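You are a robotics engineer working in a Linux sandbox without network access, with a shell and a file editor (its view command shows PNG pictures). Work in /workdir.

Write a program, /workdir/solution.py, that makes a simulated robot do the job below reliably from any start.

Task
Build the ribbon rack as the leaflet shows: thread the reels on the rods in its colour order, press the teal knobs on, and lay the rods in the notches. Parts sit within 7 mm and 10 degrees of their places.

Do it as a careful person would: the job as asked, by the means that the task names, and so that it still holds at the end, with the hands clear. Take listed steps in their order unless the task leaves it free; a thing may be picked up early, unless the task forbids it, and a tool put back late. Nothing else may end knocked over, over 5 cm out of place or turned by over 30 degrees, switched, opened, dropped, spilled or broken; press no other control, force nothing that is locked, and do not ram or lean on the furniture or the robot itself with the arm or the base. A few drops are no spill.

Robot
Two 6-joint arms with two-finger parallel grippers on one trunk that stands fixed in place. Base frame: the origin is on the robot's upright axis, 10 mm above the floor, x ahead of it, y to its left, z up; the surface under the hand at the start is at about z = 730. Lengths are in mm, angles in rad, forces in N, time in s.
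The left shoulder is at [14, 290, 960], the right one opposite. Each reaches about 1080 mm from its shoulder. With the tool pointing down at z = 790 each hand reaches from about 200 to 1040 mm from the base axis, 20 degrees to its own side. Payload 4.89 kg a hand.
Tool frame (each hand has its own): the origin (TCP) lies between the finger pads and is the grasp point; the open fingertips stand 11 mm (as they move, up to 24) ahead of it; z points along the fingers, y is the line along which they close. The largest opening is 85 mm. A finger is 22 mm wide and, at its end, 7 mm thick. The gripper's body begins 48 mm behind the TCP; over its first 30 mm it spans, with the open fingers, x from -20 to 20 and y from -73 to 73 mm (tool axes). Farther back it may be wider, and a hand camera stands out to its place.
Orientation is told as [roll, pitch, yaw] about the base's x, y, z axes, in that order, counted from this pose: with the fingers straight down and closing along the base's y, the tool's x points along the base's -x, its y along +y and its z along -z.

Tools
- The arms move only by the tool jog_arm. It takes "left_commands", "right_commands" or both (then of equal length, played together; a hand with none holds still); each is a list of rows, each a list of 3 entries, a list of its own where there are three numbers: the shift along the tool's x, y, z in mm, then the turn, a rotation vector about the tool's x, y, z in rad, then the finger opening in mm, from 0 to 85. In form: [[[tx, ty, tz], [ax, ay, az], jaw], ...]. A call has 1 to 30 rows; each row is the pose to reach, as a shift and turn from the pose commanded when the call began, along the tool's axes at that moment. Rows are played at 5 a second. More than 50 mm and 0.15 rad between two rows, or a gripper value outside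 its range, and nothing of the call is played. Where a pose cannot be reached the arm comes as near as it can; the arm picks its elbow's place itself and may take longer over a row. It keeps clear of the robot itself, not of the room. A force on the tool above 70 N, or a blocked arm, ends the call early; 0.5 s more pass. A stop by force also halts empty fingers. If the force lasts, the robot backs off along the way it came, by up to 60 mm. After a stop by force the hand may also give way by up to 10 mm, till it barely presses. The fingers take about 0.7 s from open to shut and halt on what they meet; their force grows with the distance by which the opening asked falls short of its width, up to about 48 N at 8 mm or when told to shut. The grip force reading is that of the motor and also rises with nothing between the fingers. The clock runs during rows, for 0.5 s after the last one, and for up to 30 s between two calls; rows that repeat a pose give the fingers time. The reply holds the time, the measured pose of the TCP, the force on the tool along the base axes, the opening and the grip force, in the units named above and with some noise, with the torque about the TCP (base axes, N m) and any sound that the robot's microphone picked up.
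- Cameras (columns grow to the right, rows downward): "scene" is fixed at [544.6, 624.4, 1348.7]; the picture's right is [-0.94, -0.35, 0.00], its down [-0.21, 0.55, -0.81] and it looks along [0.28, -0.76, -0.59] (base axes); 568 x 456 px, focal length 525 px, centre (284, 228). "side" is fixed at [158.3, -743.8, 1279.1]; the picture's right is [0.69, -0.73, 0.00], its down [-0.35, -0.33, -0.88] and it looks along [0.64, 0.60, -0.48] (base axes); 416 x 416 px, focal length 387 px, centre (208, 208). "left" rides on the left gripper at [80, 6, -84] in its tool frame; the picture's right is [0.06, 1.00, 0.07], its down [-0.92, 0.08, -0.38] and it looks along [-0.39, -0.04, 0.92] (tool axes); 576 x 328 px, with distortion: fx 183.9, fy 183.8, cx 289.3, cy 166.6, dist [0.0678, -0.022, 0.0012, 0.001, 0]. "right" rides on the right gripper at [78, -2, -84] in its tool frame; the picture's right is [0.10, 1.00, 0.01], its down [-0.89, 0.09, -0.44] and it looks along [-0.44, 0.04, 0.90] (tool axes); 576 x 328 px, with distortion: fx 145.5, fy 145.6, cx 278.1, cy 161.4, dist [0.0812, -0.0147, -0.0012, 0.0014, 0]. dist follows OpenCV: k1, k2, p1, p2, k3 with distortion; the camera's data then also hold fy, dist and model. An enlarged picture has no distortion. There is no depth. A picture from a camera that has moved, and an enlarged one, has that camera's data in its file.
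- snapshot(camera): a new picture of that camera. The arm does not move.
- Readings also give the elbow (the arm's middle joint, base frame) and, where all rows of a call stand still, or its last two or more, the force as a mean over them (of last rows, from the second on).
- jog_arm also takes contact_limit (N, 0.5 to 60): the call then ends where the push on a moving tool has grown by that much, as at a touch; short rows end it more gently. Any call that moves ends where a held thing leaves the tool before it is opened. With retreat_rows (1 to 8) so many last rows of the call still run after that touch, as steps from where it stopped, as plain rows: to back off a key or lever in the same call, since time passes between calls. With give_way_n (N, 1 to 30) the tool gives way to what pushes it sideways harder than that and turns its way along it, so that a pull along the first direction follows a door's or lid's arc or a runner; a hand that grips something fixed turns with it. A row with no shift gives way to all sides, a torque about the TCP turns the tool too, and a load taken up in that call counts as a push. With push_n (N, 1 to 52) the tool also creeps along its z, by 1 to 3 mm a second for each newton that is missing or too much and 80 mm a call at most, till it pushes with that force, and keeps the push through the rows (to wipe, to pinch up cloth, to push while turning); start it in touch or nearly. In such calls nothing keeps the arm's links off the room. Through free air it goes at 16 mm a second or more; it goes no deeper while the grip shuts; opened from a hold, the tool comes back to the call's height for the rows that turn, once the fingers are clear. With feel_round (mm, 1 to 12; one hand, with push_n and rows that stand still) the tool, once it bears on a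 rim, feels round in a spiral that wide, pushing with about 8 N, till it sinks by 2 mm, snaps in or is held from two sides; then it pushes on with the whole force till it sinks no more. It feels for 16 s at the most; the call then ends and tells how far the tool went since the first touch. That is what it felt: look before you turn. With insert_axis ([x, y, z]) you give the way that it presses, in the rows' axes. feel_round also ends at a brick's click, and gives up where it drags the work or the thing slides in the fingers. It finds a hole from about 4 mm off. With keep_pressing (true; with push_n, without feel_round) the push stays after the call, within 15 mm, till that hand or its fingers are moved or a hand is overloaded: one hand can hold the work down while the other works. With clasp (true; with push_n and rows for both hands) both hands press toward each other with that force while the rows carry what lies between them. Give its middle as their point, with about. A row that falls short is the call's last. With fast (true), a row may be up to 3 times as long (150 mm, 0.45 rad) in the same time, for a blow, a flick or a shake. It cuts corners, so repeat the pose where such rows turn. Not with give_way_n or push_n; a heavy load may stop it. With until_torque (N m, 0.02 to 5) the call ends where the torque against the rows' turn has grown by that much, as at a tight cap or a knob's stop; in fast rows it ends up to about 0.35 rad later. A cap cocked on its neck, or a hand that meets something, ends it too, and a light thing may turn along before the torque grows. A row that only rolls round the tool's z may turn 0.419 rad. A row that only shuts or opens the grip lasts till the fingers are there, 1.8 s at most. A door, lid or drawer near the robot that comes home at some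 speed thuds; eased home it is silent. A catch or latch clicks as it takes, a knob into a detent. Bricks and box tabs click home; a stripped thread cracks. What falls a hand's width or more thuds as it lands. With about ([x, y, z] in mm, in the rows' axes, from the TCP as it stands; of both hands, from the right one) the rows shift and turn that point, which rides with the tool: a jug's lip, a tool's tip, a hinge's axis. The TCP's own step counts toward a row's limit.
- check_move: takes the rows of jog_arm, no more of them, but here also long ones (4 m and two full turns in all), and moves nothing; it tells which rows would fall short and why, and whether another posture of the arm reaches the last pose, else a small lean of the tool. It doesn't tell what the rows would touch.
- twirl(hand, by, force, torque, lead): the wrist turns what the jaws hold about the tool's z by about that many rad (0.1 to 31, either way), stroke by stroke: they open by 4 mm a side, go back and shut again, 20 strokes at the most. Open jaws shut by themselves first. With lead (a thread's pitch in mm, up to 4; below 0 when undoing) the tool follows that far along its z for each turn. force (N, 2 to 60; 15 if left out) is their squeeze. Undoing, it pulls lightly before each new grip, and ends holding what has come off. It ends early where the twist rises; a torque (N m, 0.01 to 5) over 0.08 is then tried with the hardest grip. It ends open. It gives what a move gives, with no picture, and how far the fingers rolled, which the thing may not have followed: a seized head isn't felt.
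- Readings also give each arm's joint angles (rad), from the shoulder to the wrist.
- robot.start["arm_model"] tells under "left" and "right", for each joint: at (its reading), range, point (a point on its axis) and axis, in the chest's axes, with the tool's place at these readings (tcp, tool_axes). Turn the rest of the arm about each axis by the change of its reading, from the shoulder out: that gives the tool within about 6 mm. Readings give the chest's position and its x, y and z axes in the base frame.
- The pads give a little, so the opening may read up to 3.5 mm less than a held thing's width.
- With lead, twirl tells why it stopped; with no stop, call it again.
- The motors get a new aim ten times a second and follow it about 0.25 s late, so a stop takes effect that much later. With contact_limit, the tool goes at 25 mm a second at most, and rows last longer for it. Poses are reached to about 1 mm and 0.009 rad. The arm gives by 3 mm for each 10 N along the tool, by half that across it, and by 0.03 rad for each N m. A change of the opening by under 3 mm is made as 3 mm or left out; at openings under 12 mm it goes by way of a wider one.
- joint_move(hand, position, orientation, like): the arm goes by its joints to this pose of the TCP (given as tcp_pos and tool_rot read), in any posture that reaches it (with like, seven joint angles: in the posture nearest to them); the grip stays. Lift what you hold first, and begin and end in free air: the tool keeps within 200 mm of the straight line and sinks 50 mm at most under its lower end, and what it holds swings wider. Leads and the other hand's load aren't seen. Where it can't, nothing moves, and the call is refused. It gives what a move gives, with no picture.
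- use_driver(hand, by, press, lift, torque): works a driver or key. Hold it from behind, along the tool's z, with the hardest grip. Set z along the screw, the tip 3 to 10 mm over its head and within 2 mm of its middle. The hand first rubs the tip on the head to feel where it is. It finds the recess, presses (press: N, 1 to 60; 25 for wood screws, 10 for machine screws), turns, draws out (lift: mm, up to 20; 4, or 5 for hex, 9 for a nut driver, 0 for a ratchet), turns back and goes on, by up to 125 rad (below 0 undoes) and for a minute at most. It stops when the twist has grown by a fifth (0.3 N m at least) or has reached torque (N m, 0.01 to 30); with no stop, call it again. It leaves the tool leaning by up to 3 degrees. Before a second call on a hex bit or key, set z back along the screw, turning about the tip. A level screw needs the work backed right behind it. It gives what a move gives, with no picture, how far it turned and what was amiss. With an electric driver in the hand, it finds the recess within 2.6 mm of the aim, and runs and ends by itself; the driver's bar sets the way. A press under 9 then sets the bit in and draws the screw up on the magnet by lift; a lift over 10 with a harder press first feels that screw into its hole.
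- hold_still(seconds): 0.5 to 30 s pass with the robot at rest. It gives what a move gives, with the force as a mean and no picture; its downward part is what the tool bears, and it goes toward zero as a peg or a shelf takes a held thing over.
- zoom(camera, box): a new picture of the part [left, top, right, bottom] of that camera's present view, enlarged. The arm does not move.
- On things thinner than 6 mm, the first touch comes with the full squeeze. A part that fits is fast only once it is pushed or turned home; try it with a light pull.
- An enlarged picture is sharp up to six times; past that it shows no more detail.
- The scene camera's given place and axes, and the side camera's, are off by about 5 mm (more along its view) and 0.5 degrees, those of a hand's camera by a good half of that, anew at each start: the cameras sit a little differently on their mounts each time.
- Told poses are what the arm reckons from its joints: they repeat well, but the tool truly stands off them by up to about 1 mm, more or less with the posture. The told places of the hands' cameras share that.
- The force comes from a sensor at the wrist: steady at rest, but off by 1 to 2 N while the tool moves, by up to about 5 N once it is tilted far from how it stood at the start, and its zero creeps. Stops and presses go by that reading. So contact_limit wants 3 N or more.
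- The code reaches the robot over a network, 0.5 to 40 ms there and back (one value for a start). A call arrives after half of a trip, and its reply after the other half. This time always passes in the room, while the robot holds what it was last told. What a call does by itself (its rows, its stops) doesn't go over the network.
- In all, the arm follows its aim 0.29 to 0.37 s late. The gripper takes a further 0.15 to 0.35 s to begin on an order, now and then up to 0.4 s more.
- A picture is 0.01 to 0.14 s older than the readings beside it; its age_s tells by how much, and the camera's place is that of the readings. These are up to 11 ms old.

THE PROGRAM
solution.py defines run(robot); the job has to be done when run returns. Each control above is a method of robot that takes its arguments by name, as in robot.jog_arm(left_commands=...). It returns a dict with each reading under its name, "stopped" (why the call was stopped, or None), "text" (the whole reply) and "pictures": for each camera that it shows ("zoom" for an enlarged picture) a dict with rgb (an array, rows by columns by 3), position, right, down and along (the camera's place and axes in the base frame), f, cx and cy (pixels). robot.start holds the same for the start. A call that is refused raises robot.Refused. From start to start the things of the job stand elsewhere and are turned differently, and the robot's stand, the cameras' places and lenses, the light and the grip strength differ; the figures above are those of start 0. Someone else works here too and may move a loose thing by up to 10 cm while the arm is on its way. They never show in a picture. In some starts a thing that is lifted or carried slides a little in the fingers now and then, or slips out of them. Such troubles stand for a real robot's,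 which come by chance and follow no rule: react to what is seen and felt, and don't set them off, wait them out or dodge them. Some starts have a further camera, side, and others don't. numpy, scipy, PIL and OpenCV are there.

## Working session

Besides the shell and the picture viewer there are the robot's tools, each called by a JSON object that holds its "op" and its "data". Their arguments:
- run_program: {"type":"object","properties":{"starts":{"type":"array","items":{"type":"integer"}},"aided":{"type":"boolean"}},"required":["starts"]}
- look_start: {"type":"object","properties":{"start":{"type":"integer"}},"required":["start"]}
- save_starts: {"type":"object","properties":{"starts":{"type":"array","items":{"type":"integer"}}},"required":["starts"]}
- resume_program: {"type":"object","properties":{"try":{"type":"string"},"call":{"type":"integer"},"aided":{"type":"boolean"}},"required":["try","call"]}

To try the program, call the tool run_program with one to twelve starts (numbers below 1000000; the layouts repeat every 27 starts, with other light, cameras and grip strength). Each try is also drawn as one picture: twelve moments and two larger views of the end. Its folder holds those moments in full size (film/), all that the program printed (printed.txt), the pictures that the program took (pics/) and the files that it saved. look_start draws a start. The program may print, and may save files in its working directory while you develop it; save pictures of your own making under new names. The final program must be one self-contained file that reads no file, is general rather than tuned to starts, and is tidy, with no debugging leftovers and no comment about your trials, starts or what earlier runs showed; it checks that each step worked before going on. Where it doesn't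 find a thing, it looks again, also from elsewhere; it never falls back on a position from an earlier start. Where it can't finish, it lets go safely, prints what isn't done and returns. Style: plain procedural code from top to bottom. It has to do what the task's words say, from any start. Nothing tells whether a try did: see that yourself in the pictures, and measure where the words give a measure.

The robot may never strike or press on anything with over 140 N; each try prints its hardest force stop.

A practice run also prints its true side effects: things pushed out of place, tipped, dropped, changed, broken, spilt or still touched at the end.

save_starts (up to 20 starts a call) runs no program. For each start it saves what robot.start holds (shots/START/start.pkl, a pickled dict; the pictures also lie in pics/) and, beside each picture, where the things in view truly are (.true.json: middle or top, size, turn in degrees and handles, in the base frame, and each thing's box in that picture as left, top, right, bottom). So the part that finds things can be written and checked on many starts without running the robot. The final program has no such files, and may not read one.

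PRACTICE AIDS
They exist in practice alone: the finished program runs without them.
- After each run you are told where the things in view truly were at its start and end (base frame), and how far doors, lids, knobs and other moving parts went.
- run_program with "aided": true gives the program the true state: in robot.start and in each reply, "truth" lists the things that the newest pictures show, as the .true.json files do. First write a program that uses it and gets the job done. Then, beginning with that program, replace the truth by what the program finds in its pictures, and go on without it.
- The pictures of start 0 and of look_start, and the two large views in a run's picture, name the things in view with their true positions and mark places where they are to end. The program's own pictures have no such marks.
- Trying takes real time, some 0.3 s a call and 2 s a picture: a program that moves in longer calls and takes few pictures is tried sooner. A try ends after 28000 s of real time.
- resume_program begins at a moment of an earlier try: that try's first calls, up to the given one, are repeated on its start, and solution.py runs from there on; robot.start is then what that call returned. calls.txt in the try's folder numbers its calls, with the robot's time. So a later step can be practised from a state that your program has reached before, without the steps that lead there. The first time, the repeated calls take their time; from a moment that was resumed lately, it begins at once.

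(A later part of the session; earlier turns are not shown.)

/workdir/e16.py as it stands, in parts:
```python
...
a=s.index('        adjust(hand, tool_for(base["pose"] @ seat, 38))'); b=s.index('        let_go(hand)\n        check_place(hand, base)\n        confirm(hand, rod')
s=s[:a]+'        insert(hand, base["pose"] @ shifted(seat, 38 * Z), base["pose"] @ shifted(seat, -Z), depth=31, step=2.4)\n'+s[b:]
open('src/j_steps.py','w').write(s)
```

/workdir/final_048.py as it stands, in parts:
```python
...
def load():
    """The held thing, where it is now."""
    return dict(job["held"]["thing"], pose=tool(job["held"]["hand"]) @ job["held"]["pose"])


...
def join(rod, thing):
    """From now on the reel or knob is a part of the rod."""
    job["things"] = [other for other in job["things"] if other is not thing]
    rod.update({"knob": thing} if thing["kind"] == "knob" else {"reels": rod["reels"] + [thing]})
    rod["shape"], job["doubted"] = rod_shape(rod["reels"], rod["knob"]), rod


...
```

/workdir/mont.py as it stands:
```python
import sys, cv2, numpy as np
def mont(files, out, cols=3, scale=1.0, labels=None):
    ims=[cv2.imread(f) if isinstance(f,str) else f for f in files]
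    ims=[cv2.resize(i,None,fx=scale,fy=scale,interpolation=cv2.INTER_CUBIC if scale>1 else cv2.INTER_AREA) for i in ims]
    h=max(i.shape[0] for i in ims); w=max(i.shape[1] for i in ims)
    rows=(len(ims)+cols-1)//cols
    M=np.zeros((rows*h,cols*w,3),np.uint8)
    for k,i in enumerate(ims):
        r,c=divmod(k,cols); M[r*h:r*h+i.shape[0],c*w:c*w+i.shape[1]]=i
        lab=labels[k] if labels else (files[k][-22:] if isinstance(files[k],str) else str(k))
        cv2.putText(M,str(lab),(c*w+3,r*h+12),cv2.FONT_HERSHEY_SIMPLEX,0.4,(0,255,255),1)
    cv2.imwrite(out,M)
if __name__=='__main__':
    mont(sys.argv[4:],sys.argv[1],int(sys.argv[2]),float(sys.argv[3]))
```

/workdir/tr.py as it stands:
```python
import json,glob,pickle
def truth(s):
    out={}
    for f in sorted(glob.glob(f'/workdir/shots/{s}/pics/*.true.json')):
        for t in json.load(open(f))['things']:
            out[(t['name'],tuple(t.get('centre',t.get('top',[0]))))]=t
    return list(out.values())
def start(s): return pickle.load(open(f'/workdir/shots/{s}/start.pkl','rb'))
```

{"op": "run_program", "data": {"starts": [126,127,128,129,130,131,132,133,134,135,136,137]}}

```text
start 126: the program ran to its end; ended at 708 s after 453 calls; force stops 0; side effects: none; picture: runs/048_start126/film.png
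truly, at the start (base frame, mm): ribbon rack base middle [770.0, 43.0, 754.0], turned -171.0 degrees; rack side middle [793.0, 303.0, 803.0], turned 87.0 degrees; reel rod middle [822.0, 249.0, 823.0], turned -33.0 degrees; pink twine reel middle [765.0, -266.0, 762.0], turned -96.0 degrees; yellow twine reel middle [523.0, -380.0, 754.0], turned -49.0 degrees; green twine reel middle [547.0, 420.0, 762.0], turned -172.0 degrees; blue twine reel middle [761.0, -324.0, 762.0], turned 60.0 degrees; purple twine reel middle [549.0, 211.0, 762.0], turned -73.0 degrees; red twine reel middle [706.0, 253.0, 762.0], turned 45.0 degrees; rack side middle [816.0, -219.0, 803.0], turned 90.0 degrees; reel rod middle [659.0, -120.0, 823.0], turned 129.0 degrees; blue ribbon reel middle [633.0, 299.0, 762.0], turned -74.0 degrees; red ribbon reel middle [590.0, -237.0, 762.0], turned 0.0 degrees; yellow ribbon reel middle [549.0, 354.0, 762.0], turned -160.0 degrees; purple ribbon reel middle [667.0, -283.0, 762.0], turned -113.0 degrees; pink ribbon reel middle [634.0, 384.0, 762.0], turned -159.0 degrees
truly, at the end (base frame, mm): ribbon rack base middle [770.0, 43.0, 754.0], turned -171.0 degrees; rack side middle [830.0, 53.0, 798.0], turned -81.0 degrees; reel rod middle [783.0, 12.0, 832.0], turned -80.0 degrees; pink twine reel middle [808.0, 83.0, 799.0], turned -81.0 degrees; yellow twine reel middle [791.0, 80.0, 799.0], turned -81.0 degrees; green twine reel middle [775.0, 78.0, 799.0], turned 99.0 degrees; blue twine reel middle [758.0, 75.0, 799.0], turned 99.0 degrees; purple twine reel middle [742.0, 72.0, 799.0], turned -81.0 degrees; red twine reel middle [725.0, 70.0, 799.0], turned 99.0 degrees; rack side middle [710.0, 34.0, 798.0], turned -81.0 degrees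; reel rod middle [773.0, 77.0, 800.0], turned 99.0 degrees; blue ribbon reel middle [818.0, 17.0, 831.0], turned -80.0 degrees; red ribbon reel middle [802.0, 15.0, 831.0], turned -81.0 degrees; yellow ribbon reel middle [782.0, 11.0, 831.0], turned 100.0 degrees; purple ribbon reel middle [765.0, 9.0, 831.0], turned -80.0 degrees; pink ribbon reel middle [749.0, 6.0, 831.0], turned 99.0 degrees
The ribbon rack is built.

start 127: the program ran to its end; ended at 734 s after 457 calls; force stops 0; side effects: none; picture: runs/048_start127/film.png
truly, at the start (base frame, mm): ribbon rack base middle [722.0, -33.0, 743.0], turned 106.0 degrees; rack side middle [800.0, 294.0, 793.0], turned 106.0 degrees; reel rod middle [560.0, 267.0, 815.0], turned 37.0 degrees; pink twine reel middle [585.0, -333.0, 751.0], turned 165.0 degrees; yellow twine reel middle [667.0, -211.0, 751.0], turned -60.0 degrees; green twine reel middle [707.0, 365.0, 751.0], turned -17.0 degrees; blue twine reel middle [711.0, -401.0, 751.0], turned -87.0 degrees; purple twine reel middle [529.0, 168.0, 747.0], turned 72.0 degrees; red twine reel middle [620.0, 196.0, 751.0], turned -65.0 degrees; rack side middle [854.0, -278.0, 793.0], turned 97.0 degrees; reel rod middle [638.0, -321.0, 815.0], turned -113.0 degrees; blue ribbon reel middle [613.0, 348.0, 751.0], turned -55.0 degrees; red ribbon reel middle [714.0, -270.0, 751.0], turned 27.0 degrees; yellow ribbon reel middle [801.0, -352.0, 751.0], turned -9.0 degrees; purple ribbon reel middle [614.0, 135.0, 751.0], turned -39.0 degrees; pink ribbon reel middle [575.0, -228.0, 751.0], turned -9.0 degrees
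truly, at the end (base frame, mm): ribbon rack base middle [722.0, -33.0, 743.0], turned 106.0 degrees; rack side middle [704.0, 28.0, 789.0], turned -164.0 degrees; reel rod middle [691.0, -52.0, 824.0], turned -164.0 degrees; pink twine reel middle [768.0, -65.0, 789.0], turned -164.0 degrees; yellow twine reel middle [763.0, -48.0, 789.0], turned -164.0 degrees; green twine reel middle [758.0, -32.0, 789.0], turned 16.0 degrees; blue twine reel middle [753.0, -15.0, 789.0], turned -164.0 degrees; purple twine reel middle [748.0, 2.0, 789.0], turned 16.0 degrees; red twine reel middle [744.0, 19.0, 789.0], turned -164.0 degrees; rack side middle [740.0, -94.0, 789.0], turned -164.0 degrees; reel rod middle [758.0, -30.0, 790.0], turned -164.0 degrees; blue ribbon reel middle [701.0, -87.0, 823.0], turned -164.0 degrees; red ribbon reel middle [697.0, -70.0, 823.0], turned 16.0 degrees; yellow ribbon reel middle [691.0, -50.0, 823.0], turned -164.0 degrees; purple ribbon reel middle [686.0, -33.0, 823.0], turned -164.0 degrees; pink ribbon reel middle [681.0, -16.0, 823.0], turned -164.0 degrees
The ribbon rack is built.

start 128: the program ran to its end; ended at 769 s after 484 calls; force stops 0; side effects: none; picture: runs/048_start128/film.png
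truly, at the start (base frame, mm): ribbon rack base middle [658.0, -72.0, 747.0], turned 141.0 degrees; rack side middle [838.0, 184.0, 796.0], turned 86.0 degrees; reel rod middle [700.0, 131.0, 818.0], turned 118.0 degrees; pink twine reel middle [649.0, 261.0, 754.0], turned -134.0 degrees; yellow twine reel middle [578.0, -468.0, 747.0], turned -72.0 degrees; green twine reel middle [722.0, 274.0, 754.0], turned 62.0 degrees; blue twine reel middle [651.0, -333.0, 754.0], turned 160.0 degrees; purple twine reel middle [573.0, 74.0, 752.0], turned 133.0 degrees; red twine reel middle [758.0, -271.0, 754.0], turned -53.0 degrees; rack side middle [817.0, -352.0, 796.0], turned 82.0 degrees; reel rod middle [676.0, -476.0, 810.0], turned 110.0 degrees; blue ribbon reel middle [588.0, -312.0, 754.0], turned -147.0 degrees; red ribbon reel middle [801.0, 335.0, 747.0], turned -52.0 degrees; yellow ribbon reel middle [611.0, 185.0, 754.0], turned 143.0 degrees; purple ribbon reel middle [747.0, 79.0, 754.0], turned -72.0 degrees; pink ribbon reel middle [535.0, -241.0, 751.0], turned 179.0 degrees
truly, at the end (base frame, mm): ribbon rack base middle [659.0, -72.0, 747.0], turned 141.0 degrees; rack side middle [610.0, -32.0, 792.0], turned -128.0 degrees; reel rod middle [687.0, -49.0, 794.0], turned 52.0 degrees; pink twine reel middle [715.0, -72.0, 793.0], turned 52.0 degrees; yellow twine reel middle [702.0, -61.0, 793.0], turned -128.0 degrees; green twine reel middle [688.0, -51.0, 793.0], turned -128.0 degrees; blue twine reel middle [675.0, -40.0, 793.0], turned 52.0 degrees; purple twine reel middle [661.0, -29.0, 793.0], turned 52.0 degrees; red twine reel middle [648.0, -18.0, 793.0], turned -128.0 degrees; rack side middle [708.0, -111.0, 792.0], turned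 -129.0 degrees; reel rod middle [644.0, -103.0, 827.0], turned -129.0 degrees; blue ribbon reel middle [672.0, -126.0, 826.0], turned -129.0 degrees; red ribbon reel middle [659.0, -115.0, 826.0], turned -129.0 degrees; yellow ribbon reel middle [643.0, -102.0, 826.0], turned 51.0 degrees; purple ribbon reel middle [629.0, -91.0, 826.0], turned 51.0 degrees; pink ribbon reel middle [616.0, -80.0, 826.0], turned -129.0 degrees
Trouble: the yellow ribbon reel slipped out of the fingers
The ribbon rack is built.

start 129: the program ran to its end; ended at 792 s after 491 calls; force stops 0; side effects: none; picture: runs/048_start129/film.png
truly, at the start (base frame, mm): ribbon rack base middle [586.0, 25.0, 749.0], turned -31.0 degrees; rack side middle [730.0, 299.0, 797.0], turned 78.0 degrees; reel rod middle [477.0, 248.0, 818.0], turned 82.0 degrees; pink twine reel middle [567.0, -196.0, 756.0], turned 23.0 degrees; yellow twine reel middle [604.0, -278.0, 756.0], turned 133.0 degrees; green twine reel middle [482.0, 447.0, 755.0], turned 166.0 degrees; blue twine reel middle [680.0, -267.0, 756.0], turned -25.0 degrees; purple twine reel middle [704.0, 178.0, 754.0], turned 25.0 degrees; red twine reel middle [571.0, 303.0, 756.0], turned -104.0 degrees; rack side middle [727.0, -229.0, 797.0], turned 92.0 degrees; reel rod middle [729.0, -123.0, 818.0], turned -106.0 degrees; blue ribbon reel middle [648.0, -167.0, 756.0], turned 168.0 degrees; red ribbon reel middle [617.0, 217.0, 756.0], turned -100.0 degrees; yellow ribbon reel middle [469.0, -257.0, 756.0], turned 26.0 degrees; purple ribbon reel middle [697.0, 405.0, 756.0], turned -66.0 degrees; pink ribbon reel middle [684.0, -326.0, 756.0], turned 79.0 degrees
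truly, at the end (base frame, mm): ribbon rack base middle [586.0, 24.0, 749.0], turned -31.0 degrees; rack side middle [534.0, 56.0, 793.0], turned 59.0 degrees; reel rod middle [596.0, 57.0, 827.0], turned 60.0 degrees; pink twine reel middle [532.0, 17.0, 794.0], turned -120.0 degrees; yellow twine reel middle [547.0, 8.0, 794.0], turned -120.0 degrees; green twine reel middle [561.0, 0.0, 794.0], turned -120.0 degrees; blue twine reel middle [576.0, -9.0, 794.0], turned -120.0 degrees; purple twine reel middle [590.0, -17.0, 794.0], turned -120.0 degrees; red twine reel middle [605.0, -26.0, 794.0], turned 60.0 degrees; rack side middle [639.0, -7.0, 793.0], turned 59.0 degrees; reel rod middle [563.0, -1.0, 795.0], turned 60.0 degrees; blue ribbon reel middle [566.0, 75.0, 826.0], turned 59.0 degrees; red ribbon reel middle [580.0, 67.0, 826.0], turned -121.0 degrees; yellow ribbon reel middle [598.0, 57.0, 826.0], turned -121.0 degrees; purple ribbon reel middle [612.0, 48.0, 826.0], turned -121.0 degrees; pink ribbon reel middle [627.0, 39.0, 826.0], turned 59.0 degrees
Trouble: the pink twine reel is not where it was expected
The ribbon rack is built.

start 130: the program ran to its end; ended at 770 s after 477 calls; force stops 0; side effects: none; picture: runs/048_start130/film.png
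truly, at the start (base frame, mm): ribbon rack base middle [778.0, -38.0, 750.0], turned -11.0 degrees; rack side middle [824.0, 267.0, 799.0], turned 112.0 degrees; reel rod middle [742.0, 355.0, 820.0], turned -62.0 degrees; pink twine reel middle [546.0, 269.0, 758.0], turned 104.0 degrees; yellow twine reel middle [779.0, -185.0, 750.0], turned 162.0 degrees; green twine reel middle [699.0, 222.0, 758.0], turned -100.0 degrees; blue twine reel middle [768.0, -292.0, 758.0], turned -167.0 degrees; purple twine reel middle [584.0, 83.0, 750.0], turned -40.0 degrees; red twine reel middle [810.0, -424.0, 758.0], turned 67.0 degrees; rack side middle [883.0, -311.0, 799.0], turned 98.0 degrees; reel rod middle [832.0, -377.0, 820.0], turned -70.0 degrees; blue ribbon reel middle [622.0, 271.0, 758.0], turned 94.0 degrees; red ribbon reel middle [705.0, 281.0, 758.0], turned -21.0 degrees; yellow ribbon reel middle [657.0, -208.0, 754.0], turned 75.0 degrees; purple ribbon reel middle [659.0, -310.0, 758.0], turned -168.0 degrees; pink ribbon reel middle [657.0, -397.0, 758.0], turned -122.0 degrees
truly, at the end (base frame, mm): ribbon rack base middle [777.0, -39.0, 750.0], turned -11.0 degrees; rack side middle [716.0, -27.0, 795.0], turned 79.0 degrees; reel rod middle [763.0, -72.0, 797.0], turned 79.0 degrees; pink twine reel middle [728.0, -65.0, 796.0], turned -101.0 degrees; yellow twine reel middle [744.0, -68.0, 796.0], turned -101.0 degrees; green twine reel middle [761.0, -71.0, 796.0], turned 79.0 degrees; blue twine reel middle [778.0, -75.0, 796.0], turned 79.0 degrees; purple twine reel middle [795.0, -78.0, 796.0], turned 79.0 degrees; red twine reel middle [812.0, -81.0, 796.0], turned -101.0 degrees; rack side middle [839.0, -51.0, 795.0], turned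 79.0 degrees; reel rod middle [774.0, -4.0, 830.0], turned -101.0 degrees; blue ribbon reel middle [739.0, 3.0, 829.0], turned 79.0 degrees; red ribbon reel middle [756.0, 0.0, 829.0], turned -101.0 degrees; yellow ribbon reel middle [776.0, -4.0, 829.0], turned 79.0 degrees; purple ribbon reel middle [793.0, -7.0, 829.0], turned -101.0 degrees; pink ribbon reel middle [810.0, -11.0, 829.0], turned -101.0 degrees
The ribbon rack is built.

start 131: the program ran to its end; ended at 725 s after 457 calls; force stops 0; side effects: none; picture: runs/048_start131/film.png
truly, at the start (base frame, mm): ribbon rack base middle [712.0, 124.0, 745.0], turned -174.0 degrees; rack side middle [789.0, 403.0, 796.0], turned 95.0 degrees; reel rod middle [777.0, 503.0, 818.0], turned 105.0 degrees; pink twine reel middle [619.0, -146.0, 753.0], turned 51.0 degrees; yellow twine reel middle [579.0, 304.0, 753.0], turned 79.0 degrees; green twine reel middle [756.0, -228.0, 753.0], turned 105.0 degrees; blue twine reel middle [532.0, -116.0, 753.0], turned 18.0 degrees; purple twine reel middle [663.0, 245.0, 745.0], turned -18.0 degrees; red twine reel middle [679.0, 486.0, 753.0], turned -134.0 degrees; rack side middle [809.0, -150.0, 796.0], turned -84.0 degrees; reel rod middle [710.0, 47.0, 758.0], turned -162.0 degrees; blue ribbon reel middle [657.0, -262.0, 753.0], turned 24.0 degrees; red ribbon reel middle [624.0, 377.0, 753.0], turned 151.0 degrees; yellow ribbon reel middle [795.0, -11.0, 749.0], turned 136.0 degrees; purple ribbon reel middle [509.0, 397.0, 753.0], turned 98.0 degrees; pink ribbon reel middle [733.0, -107.0, 753.0], turned 158.0 degrees
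truly, at the end (base frame, mm): ribbon rack base middle [713.0, 125.0, 745.0], turned -174.0 degrees; rack side middle [648.0, 118.0, 792.0], turned -84.0 degrees; reel rod middle [726.0, 91.0, 828.0], turned 97.0 degrees; pink twine reel middle [755.0, 166.0, 792.0], turned 96.0 degrees; yellow twine reel middle [737.0, 164.0, 792.0], turned -82.0 degrees; green twine reel middle [719.0, 162.0, 792.0], turned 96.0 degrees; blue twine reel middle [701.0, 160.0, 792.0], turned -84.0 degrees; purple twine reel middle [683.0, 158.0, 792.0], turned -84.0 degrees; red twine reel middle [665.0, 156.0, 792.0], turned 96.0 degrees; rack side middle [777.0, 132.0, 792.0], turned -84.0 degrees; reel rod middle [717.0, 161.0, 793.0], turned 96.0 degrees; blue ribbon reel middle [764.0, 95.0, 827.0], turned 97.0 degrees; red ribbon reel middle [746.0, 93.0, 827.0], turned -83.0 degrees; yellow ribbon reel middle [725.0, 91.0, 827.0], turned -83.0 degrees; purple ribbon reel middle [707.0, 89.0, 827.0], turned 97.0 degrees; pink ribbon reel middle [689.0, 86.0, 827.0], turned -83.0 degrees
The ribbon rack is built.

start 132: the program ran to its end; ended at 729 s after 463 calls; force stops 0; side effects: none; picture: runs/048_start132/film.png
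truly, at the start (base frame, mm): ribbon rack base middle [653.0, -89.0, 757.0], turned -81.0 degrees; rack side middle [747.0, 181.0, 806.0], turned 85.0 degrees; reel rod middle [775.0, 132.0, 827.0], turned 142.0 degrees; pink twine reel middle [678.0, 128.0, 764.0], turned 42.0 degrees; yellow twine reel middle [483.0, -490.0, 760.0], turned 76.0 degrees; green twine reel middle [684.0, 245.0, 764.0], turned 98.0 degrees; blue twine reel middle [485.0, -251.0, 764.0], turned 42.0 degrees; purple twine reel middle [589.0, 45.0, 757.0], turned -58.0 degrees; red twine reel middle [628.0, -272.0, 764.0], turned -94.0 degrees; rack side middle [724.0, -408.0, 806.0], turned 77.0 degrees; reel rod middle [580.0, -354.0, 827.0], turned -162.0 degrees; blue ribbon reel middle [749.0, -218.0, 757.0], turned -142.0 degrees; red ribbon reel middle [683.0, 317.0, 762.0], turned 127.0 degrees; yellow ribbon reel middle [776.0, -392.0, 763.0], turned 87.0 degrees; purple ribbon reel middle [457.0, 187.0, 761.0], turned 151.0 degrees; pink ribbon reel middle [596.0, 185.0, 764.0], turned 90.0 degrees
truly, at the end (base frame, mm): ribbon rack base middle [653.0, -89.0, 757.0], turned -80.0 degrees; rack side middle [643.0, -28.0, 801.0], turned 10.0 degrees; reel rod middle [618.0, -88.0, 803.0], turned -170.0 degrees; pink twine reel middle [612.0, -52.0, 802.0], turned -170.0 degrees; yellow twine reel middle [614.0, -69.0, 802.0], turned 10.0 degrees; green twine reel middle [617.0, -86.0, 802.0], turned -170.0 degrees; blue twine reel middle [620.0, -103.0, 802.0], turned -170.0 degrees; purple twine reel middle [623.0, -120.0, 802.0], turned 10.0 degrees; red twine reel middle [626.0, -136.0, 802.0], turned 10.0 degrees; rack side middle [664.0, -151.0, 801.0], turned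 9.0 degrees; reel rod middle [685.0, -75.0, 836.0], turned 10.0 degrees; blue ribbon reel middle [679.0, -39.0, 835.0], turned 10.0 degrees; red ribbon reel middle [682.0, -56.0, 835.0], turned 10.0 degrees; yellow ribbon reel middle [685.0, -76.0, 835.0], turned -171.0 degrees; purple ribbon reel middle [688.0, -93.0, 835.0], turned -170.0 degrees; pink ribbon reel middle [691.0, -110.0, 835.0], turned 10.0 degrees
The ribbon rack is built.

start 133: the program ran to its end; ended at 717 s after 458 calls; force stops 0; side effects: none; picture: runs/048_start133/film.png
truly, at the start (base frame, mm): ribbon rack base middle [775.0, -66.0, 741.0], turned 173.0 degrees; rack side middle [894.0, 246.0, 793.0], turned 92.0 degrees; reel rod middle [922.0, 140.0, 815.0], turned -22.0 degrees; pink twine reel middle [752.0, 161.0, 749.0], turned -156.0 degrees; yellow twine reel middle [593.0, -362.0, 749.0], turned -127.0 degrees; green twine reel middle [674.0, -372.0, 749.0], turned -129.0 degrees; blue twine reel middle [799.0, 283.0, 749.0], turned -134.0 degrees; purple twine reel middle [655.0, 326.0, 749.0], turned 92.0 degrees; red twine reel middle [745.0, -421.0, 749.0], turned -171.0 degrees; rack side middle [877.0, -341.0, 793.0], turned 78.0 degrees; reel rod middle [826.0, -396.0, 815.0], turned -86.0 degrees; blue ribbon reel middle [927.0, -275.0, 749.0], turned -167.0 degrees; red ribbon reel middle [720.0, 348.0, 749.0], turned 30.0 degrees; yellow ribbon reel middle [840.0, 333.0, 749.0], turned -113.0 degrees; purple ribbon reel middle [745.0, -304.0, 749.0], turned -142.0 degrees; pink ribbon reel middle [622.0, -221.0, 749.0], turned -100.0 degrees
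truly, at the end (base frame, mm): ribbon rack base middle [776.0, -65.0, 741.0], turned 172.0 degrees; rack side middle [711.0, -57.0, 788.0], turned -97.0 degrees; reel rod middle [789.0, -30.0, 790.0], turned -98.0 degrees; pink twine reel middle [826.0, -35.0, 789.0], turned -98.0 degrees; yellow twine reel middle [809.0, -33.0, 789.0], turned -98.0 degrees; green twine reel middle [791.0, -31.0, 789.0], turned -98.0 degrees; blue twine reel middle [773.0, -28.0, 789.0], turned -98.0 degrees; purple twine reel middle [755.0, -26.0, 789.0], turned 82.0 degrees; red twine reel middle [737.0, -23.0, 789.0], turned -98.0 degrees; rack side middle [840.0, -74.0, 788.0], turned -98.0 degrees; reel rod middle [780.0, -102.0, 825.0], turned -98.0 degrees; blue ribbon reel middle [818.0, -107.0, 824.0], turned -98.0 degrees; red ribbon reel middle [800.0, -104.0, 824.0], turned -98.0 degrees; yellow ribbon reel middle [778.0, -101.0, 824.0], turned 82.0 degrees; purple ribbon reel middle [761.0, -99.0, 824.0], turned -98.0 degrees; pink ribbon reel middle [743.0, -97.0, 824.0], turned -98.0 degrees
The ribbon rack is built.

start 134: the program ran to its end; ended at 1564 s after 1335 calls; force stops 0; side effects: none; picture: runs/048_start134/film.png
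truly, at the start (base frame, mm): ribbon rack base middle [670.0, -143.0, 741.0], turned -5.0 degrees; rack side middle [757.0, 124.0, 792.0], turned 85.0 degrees; reel rod middle [790.0, 213.0, 813.0], turned 134.0 degrees; pink twine reel middle [758.0, -18.0, 741.0], turned -35.0 degrees; yellow twine reel middle [606.0, -330.0, 749.0], turned -50.0 degrees; green twine reel middle [531.0, 258.0, 749.0], turned -170.0 degrees; blue twine reel middle [551.0, -306.0, 749.0], turned -83.0 degrees; purple twine reel middle [497.0, 34.0, 749.0], turned -151.0 degrees; red twine reel middle [558.0, -499.0, 749.0], turned 145.0 degrees; rack side middle [714.0, -441.0, 792.0], turned 75.0 degrees; reel rod middle [673.0, -446.0, 813.0], turned 85.0 degrees; blue ribbon reel middle [673.0, 215.0, 749.0], turned -107.0 degrees; red ribbon reel middle [636.0, 97.0, 749.0], turned -9.0 degrees; yellow ribbon reel middle [571.0, -381.0, 749.0], turned 154.0 degrees; purple ribbon reel middle [491.0, 180.0, 749.0], turned -2.0 degrees; pink ribbon reel middle [425.0, -333.0, 741.0], turned -2.0 degrees
truly, at the end (base frame, mm): ribbon rack base middle [670.0, -145.0, 741.0], turned -5.0 degrees; rack side middle [606.0, -139.0, 787.0], turned 85.0 degrees; reel rod middle [665.0, -109.0, 823.0], turned -95.0 degrees; pink twine reel middle [657.0, 80.0, 776.0], turned -176.0 degrees; yellow twine reel middle [657.0, 80.0, 794.0], turned 64.0 degrees; green twine reel middle [657.0, 80.0, 811.0], turned -116.0 degrees; blue twine reel middle [657.0, 80.0, 829.0], turned 34.0 degrees; purple twine reel middle [657.0, 80.0, 846.0], turned -146.0 degrees; red twine reel middle [657.0, 80.0, 864.0], turned -86.0 degrees; rack side middle [733.0, -151.0, 787.0], turned 85.0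 degrees; reel rod middle [656.0, 79.0, 813.0], turned -154.0 degrees; blue ribbon reel middle [628.0, -106.0, 822.0], turned 85.0 degrees; red ribbon reel middle [646.0, -108.0, 822.0], turned -95.0 degrees; yellow ribbon reel middle [667.0, -109.0, 822.0], turned -95.0 degrees; purple ribbon reel middle [685.0, -111.0, 822.0], turned -95.0 degrees; pink ribbon reel middle [702.0, -112.0, 822.0], turned -95.0 degrees
Trouble: the twine rod did not go into its place
Trouble: the twine rod did not go into its place
Trouble: the twine rod did not go into its place
Trouble: the twine rod did not go into its place
Trouble: the twine rod did not go into its place
Trouble: the base is not where it was expected
Trouble: the twine rod did not go into its place
Trouble: the base is not where it was expected
Not done: lay the twine rod into its notches

start 135: the program ran to its end; ended at 730 s after 464 calls; force stops 0; side effects: none; picture: runs/048_start135/film.png
truly, at the start (base frame, mm): ribbon rack base middle [790.0, -140.0, 739.0], turned 172.0 degrees; rack side middle [948.0, 134.0, 789.0], turned 91.0 degrees; reel rod middle [832.0, 160.0, 810.0], turned -26.0 degrees; pink twine reel middle [938.0, 227.0, 747.0], turned 130.0 degrees; yellow twine reel middle [784.0, 114.0, 747.0], turned 98.0 degrees; green twine reel middle [648.0, -453.0, 747.0], turned -145.0 degrees; blue twine reel middle [700.0, 208.0, 747.0], turned 101.0 degrees; purple twine reel middle [632.0, -398.0, 747.0], turned 147.0 degrees; red twine reel middle [920.0, -365.0, 747.0], turned 54.0 degrees; rack side middle [873.0, -443.0, 789.0], turned 75.0 degrees; reel rod middle [742.0, -554.0, 802.0], turned -53.0 degrees; blue ribbon reel middle [831.0, -333.0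, 747.0], turned 95.0 degrees; red ribbon reel middle [825.0, 224.0, 747.0], turned -143.0 degrees; yellow ribbon reel middle [798.0, 44.0, 747.0], turned -44.0 degrees; purple ribbon reel middle [692.0, 111.0, 747.0], turned -115.0 degrees; pink ribbon reel middle [663.0, -298.0, 747.0], turned 108.0 degrees
truly, at the end (base frame, mm): ribbon rack base middle [790.0, -140.0, 739.0], turned 172.0 degrees; rack side middle [728.0, -132.0, 784.0], turned -98.0 degrees; reel rod middle [801.0, -107.0, 786.0], turned -98.0 degrees; pink twine reel middle [837.0, -112.0, 785.0], turned 82.0 degrees; yellow twine reel middle [820.0, -109.0, 785.0], turned 82.0 degrees; green twine reel middle [803.0, -107.0, 785.0], turned -98.0 degrees; blue twine reel middle [786.0, -105.0, 785.0], turned -98.0 degrees; purple twine reel middle [769.0, -102.0, 785.0], turned 82.0 degrees; red twine reel middle [752.0, -100.0, 785.0], turned 82.0 degrees; rack side middle [852.0, -148.0, 784.0], turned -98.0 degrees; reel rod middle [794.0, -175.0, 819.0], turned -98.0 degrees; blue ribbon reel middle [830.0, -180.0, 818.0], turned 82.0 degrees; red ribbon reel middle [812.0, -177.0, 818.0], turned 83.0 degrees; yellow ribbon reel middle [793.0, -175.0, 818.0], turned -98.0 degrees; purple ribbon reel middle [775.0, -172.0, 818.0], turned -98.0 degrees; pink ribbon reel middle [758.0, -170.0, 818.0], turned 82.0 degrees
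The ribbon rack is built.

start 136: the program ran to its end; ended at 824 s after 541 calls; force stops 0; side effects: none; picture: runs/048_start136/film.png
truly, at the start (base frame, mm): ribbon rack base middle [807.0, -3.0, 747.0], turned 177.0 degrees; rack side middle [813.0, 262.0, 796.0], turned 97.0 degrees; reel rod middle [820.0, 117.0, 809.0], turned 38.0 degrees; pink twine reel middle [871.0, 306.0, 747.0], turned -28.0 degrees; yellow twine reel middle [670.0, 296.0, 755.0], turned 135.0 degrees; green twine reel middle [881.0, -367.0, 755.0], turned 14.0 degrees; blue twine reel middle [707.0, -437.0, 752.0], turned 111.0 degrees; purple twine reel middle [538.0, 115.0, 747.0], turned -52.0 degrees; red twine reel middle [759.0, -154.0, 747.0], turned 78.0 degrees; rack side middle [848.0, -272.0, 796.0], turned 103.0 degrees; reel rod middle [734.0, -232.0, 816.0], turned 76.0 degrees; blue ribbon reel middle [669.0, 154.0, 755.0], turned 83.0 degrees; red ribbon reel middle [780.0, -369.0, 755.0], turned 135.0 degrees; yellow ribbon reel middle [597.0, 244.0, 755.0], turned 30.0 degrees; purple ribbon reel middle [638.0, -343.0, 755.0], turned 148.0 degrees; pink ribbon reel middle [629.0, -236.0, 755.0], turned 87.0 degrees
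truly, at the end (base frame, mm): ribbon rack base middle [808.0, -3.0, 747.0], turned 177.0 degrees; rack side middle [747.0, 1.0, 791.0], turned -92.0 degrees; reel rod middle [818.0, 31.0, 793.0], turned -92.0 degrees; pink twine reel middle [854.0, 30.0, 792.0], turned -92.0 degrees; yellow twine reel middle [837.0, 31.0, 792.0], turned 88.0 degrees; green twine reel middle [820.0, 31.0, 792.0], turned 87.0 degrees; blue twine reel middle [804.0, 32.0, 792.0], turned 87.0 degrees; purple twine reel middle [787.0, 33.0, 792.0], turned -92.0 degrees; red twine reel middle [770.0, 34.0, 792.0], turned -92.0 degrees; rack side middle [870.0, -5.0, 791.0], turned -93.0 degrees; reel rod middle [815.0, -36.0, 826.0], turned 87.0 degrees; blue ribbon reel middle [850.0, -38.0, 825.0], turned 87.0 degrees; red ribbon reel middle [833.0, -37.0, 825.0], turned -94.0 degrees; yellow ribbon reel middle [816.0, -36.0, 825.0], turned 87.0 degrees; purple ribbon reel middle [797.0, -35.0, 825.0], turned 88.0 degrees; pink ribbon reel middle [780.0, -35.0, 825.0], turned 87.0 degrees
Trouble: the blue ribbon reel slipped out of the fingers
Trouble: the pink ribbon reel is not where it was expected
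The ribbon rack is built.

start 137: the program ran to its end; ended at 791 s after 478 calls; force stops 0; side effects: none; picture: runs/048_start137/film.png
truly, at the start (base frame, mm): ribbon rack base middle [839.0, -127.0, 754.0], turned -180.0 degrees; rack side middle [938.0, 106.0, 806.0], turned 87.0 degrees; reel rod middle [879.0, 264.0, 820.0], turned -101.0 degrees; pink twine reel middle [752.0, 96.0, 762.0], turned -5.0 degrees; yellow twine reel middle [866.0, -504.0, 762.0], turned 148.0 degrees; green twine reel middle [712.0, 27.0, 762.0], turned 76.0 degrees; blue twine reel middle [929.0, -14.0, 762.0], turned 67.0 degrees; purple twine reel middle [736.0, -394.0, 762.0], turned 86.0 degrees; red twine reel middle [642.0, -526.0, 762.0], turned 83.0 degrees; rack side middle [901.0, -399.0, 806.0], turned 93.0 degrees; reel rod middle [726.0, -524.0, 828.0], turned 90.0 degrees; blue ribbon reel middle [620.0, -412.0, 762.0], turned -95.0 degrees; red ribbon reel middle [774.0, 258.0, 758.0], turned 57.0 degrees; yellow ribbon reel middle [938.0, -492.0, 762.0], turned 36.0 degrees; purple ribbon reel middle [686.0, 122.0, 762.0], turned -167.0 degrees; pink ribbon reel middle [732.0, -301.0, 762.0], turned -33.0 degrees
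truly, at the end (base frame, mm): ribbon rack base middle [838.0, -127.0, 754.0], turned -180.0 degrees; rack side middle [904.0, -127.0, 801.0], turned -90.0 degrees; reel rod middle [848.0, -91.0, 803.0], turned -90.0 degrees; pink twine reel middle [885.0, -91.0, 802.0], turned -90.0 degrees; yellow twine reel middle [867.0, -91.0, 802.0], turned 90.0 degrees; green twine reel middle [849.0, -91.0, 802.0], turned 90.0 degrees; blue twine reel middle [831.0, -91.0, 802.0], turned -89.0 degrees; purple twine reel middle [813.0, -91.0, 802.0], turned 90.0 degrees; red twine reel middle [795.0, -91.0, 802.0], turned 90.0 degrees; rack side middle [773.0, -128.0, 801.0], turned -90.0 degrees; reel rod middle [847.0, -163.0, 838.0], turned 90.0 degrees; blue ribbon reel middle [885.0, -163.0, 837.0], turned -90.0 degrees; red ribbon reel middle [867.0, -163.0, 837.0], turned -90.0 degrees; yellow ribbon reel middle [846.0, -163.0, 837.0], turned -90.0 degrees; purple ribbon reel middle [828.0, -163.0, 837.0], turned 90.0 degrees; pink ribbon reel middle [810.0, -163.0, 837.0], turned -90.0 degrees
The ribbon rack is built.
```

```bash
cd /workdir; cat > t48.py <<'E'
from dev import *
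import os,re
run='runs/'+sys.argv[1]; t0=float(sys.argv[2]); step=int(sys.argv[3]) if len(sys.argv)>3 else 1
fs=sorted(glob.glob(run+'/pics/*zoom.png'),key=lambda f:int(os.path.basename(f).split('_')[0]))
calls=[l.split() for l in open(run+'/calls.txt') if 'zoom' in l]
print(len(fs),len(calls))
sel=[(f,c) for f,c in zip(fs,calls) if float(c[1])>=t0][::step][:12]
ims=[];labs=[]
for f,c in sel:
    j=json.load(open(f[:-3]+'json')); print(c[:2],j['position'],j['along'],j['right'])
    im=cv2.imread(f);k=460/max(im.shape);ims.append(cv2.resize(im,None,fx=k,fy=k));labs.append(' '.join(c[:2]))
mont(ims,'v/a.png',3,labels=labs)
E
python t48.py 048_start134 665; cat runs/048_start134/pics/000_right.json
```

```text
752 752
['430', '673.6'] [619.7, 144.0, 999.8] [-0.4823, 0.4242, -0.7665] [0.6668, 0.7451, -0.0072]
['432', '676.1'] [620.9, 144.4, 957.1] [-0.4883, 0.4198, -0.765] [0.6663, 0.7456, -0.0162]
['438', '688.9'] [782.3, -120.9, 945.9] [-0.7619, 0.1064, -0.6389] [-0.0929, -0.9941, -0.0546]
['439', '690.1'] [782.3, -120.9, 945.9] [-0.7619, 0.1065, -0.6389] [-0.0931, -0.9941, -0.0546]
['444', '700.1'] [789.7, -119.7, 965.9] [-0.7733, 0.1044, -0.6254] [-0.0859, -0.9945, -0.0598]
['445', '700.2'] [789.7, -119.7, 965.9] [-0.7734, 0.1043, -0.6253] [-0.0858, -0.9945, -0.0598]
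['447', '706.6'] [368.2, -92.3, 949.8] [0.9729, 0.2134, -0.0889] [-0.2181, 0.9748, -0.0472]
['449', '709.5'] [368.0, -91.9, 900.3] [0.9724, 0.2143, -0.0922] [-0.2186, 0.975, -0.0389]
['454', '719.6'] [724.6, -181.2, 1133.3] [-0.0883, -0.0378, -0.9954] [0.0399, 0.9983, -0.0415]
['456', '723.7'] [733.2, -181.2, 987.5] [-0.0877, -0.0379, -0.9954] [0.0402, 0.9983, -0.0415]
['457', '726.0'] [733.3, -181.2, 987.6] [-0.0877, -0.0378, -0.9954] [0.0401, 0.9983, -0.0415]
['461', '733.4'] [726.6, -188.5, 950.3] [-0.0985, -0.0361, -0.9945] [0.0394, 0.9984, -0.0401]
{"position": [467.9, -453.1, 1073.7], "right": [-0.0159, 0.9982, -0.0584], "down": [0.9069, 0.0391, 0.4195], "along": [0.421, -0.0463, -0.9059], "f": 168.1, "cx": 294.2, "cy": 159.6, "fy": 168.6, "dist": [0.0877, -0.0218, 0.0005, 0.0001, 0], "model": "radial", "age_s": 0.037}
```

View /workdir/v/a.png

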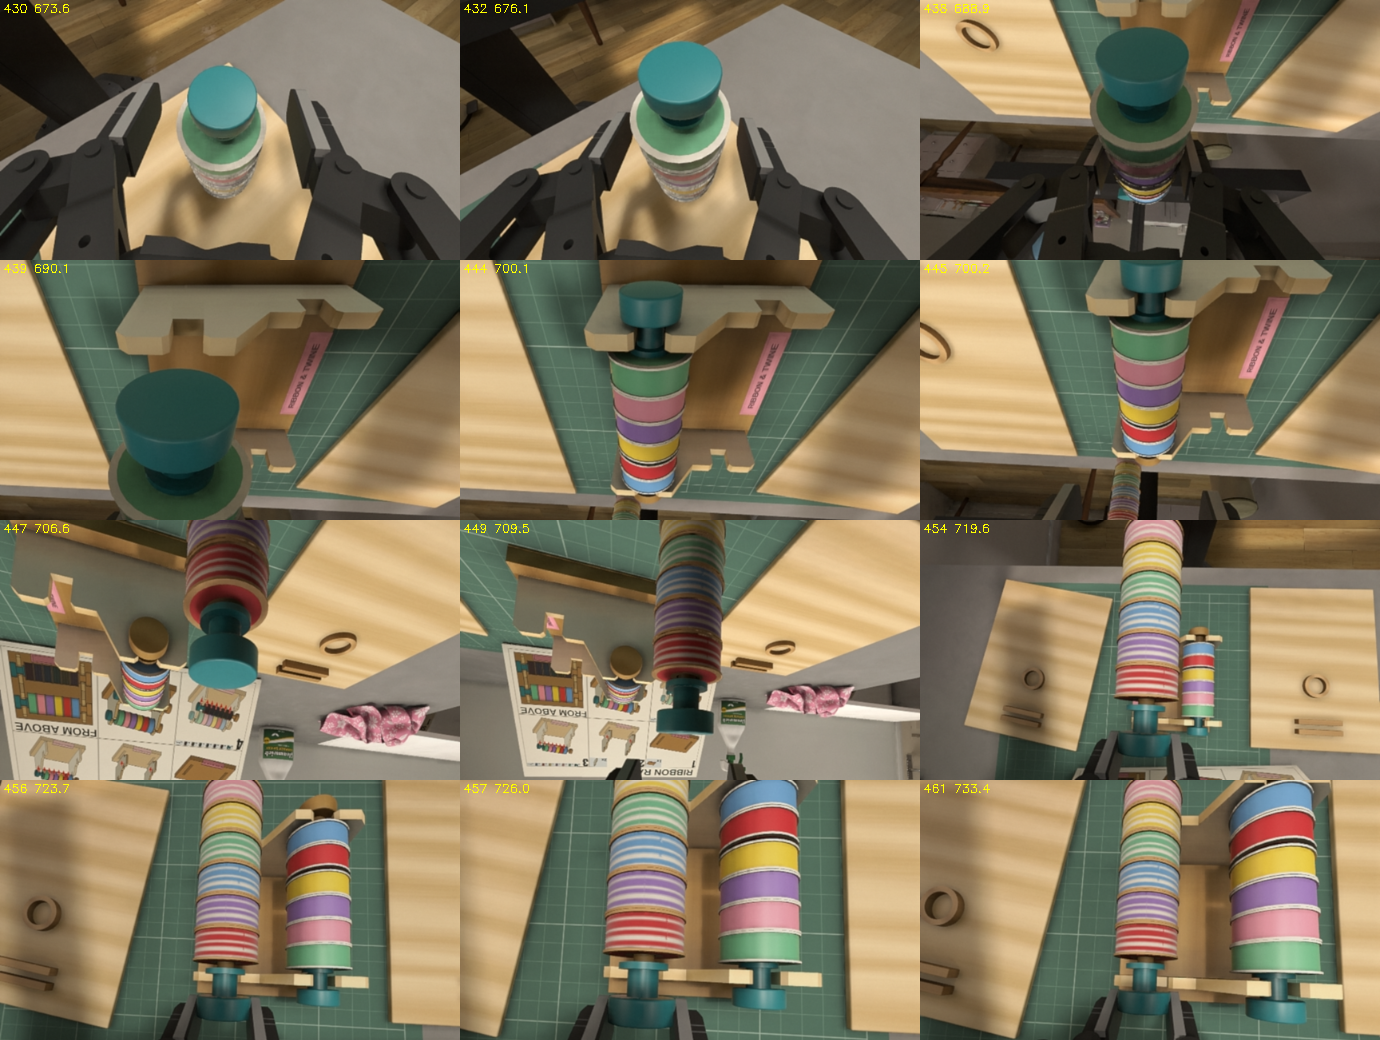

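```bash
cd /workdir && md5sum solution.py final_048.py && ls runs | tail -15 && ls runs/048_start126 runs/048_start126/film && wc -l src/*.py
```

```text
72d7ac162a439d5d8f920525828481d2  solution.py
72d7ac162a439d5d8f920525828481d2  final_048.py
047_start37
047_start64
047_start91
048_start126
048_start127
048_start128
048_start129
048_start130
048_start131
048_start132
048_start133
048_start134
048_start135
048_start136
048_start137
runs/048_start126:
calls.txt
film
film.png
pics
printed.txt
solution.py

runs/048_start126/film:
00_0s.png
01_24s.png
02_79s.png
03_103s.png
04_137s.png
05_175s.png
06_237s.png
07_299s.png
08_375s.png
09_474s.png
10_591s.png
11_708s.png
   74 src/a_head.py
  109 src/b_geom.py
  251 src/c_see.py
  180 src/d_find.py
  101 src/e_arm.py
   83 src/f_move.py
  210 src/g_survey.py
  227 src/h_plan.py
  326 src/i_hand.py
  173 src/j_steps.py
   53 src/z_main.py
 1787 total
```

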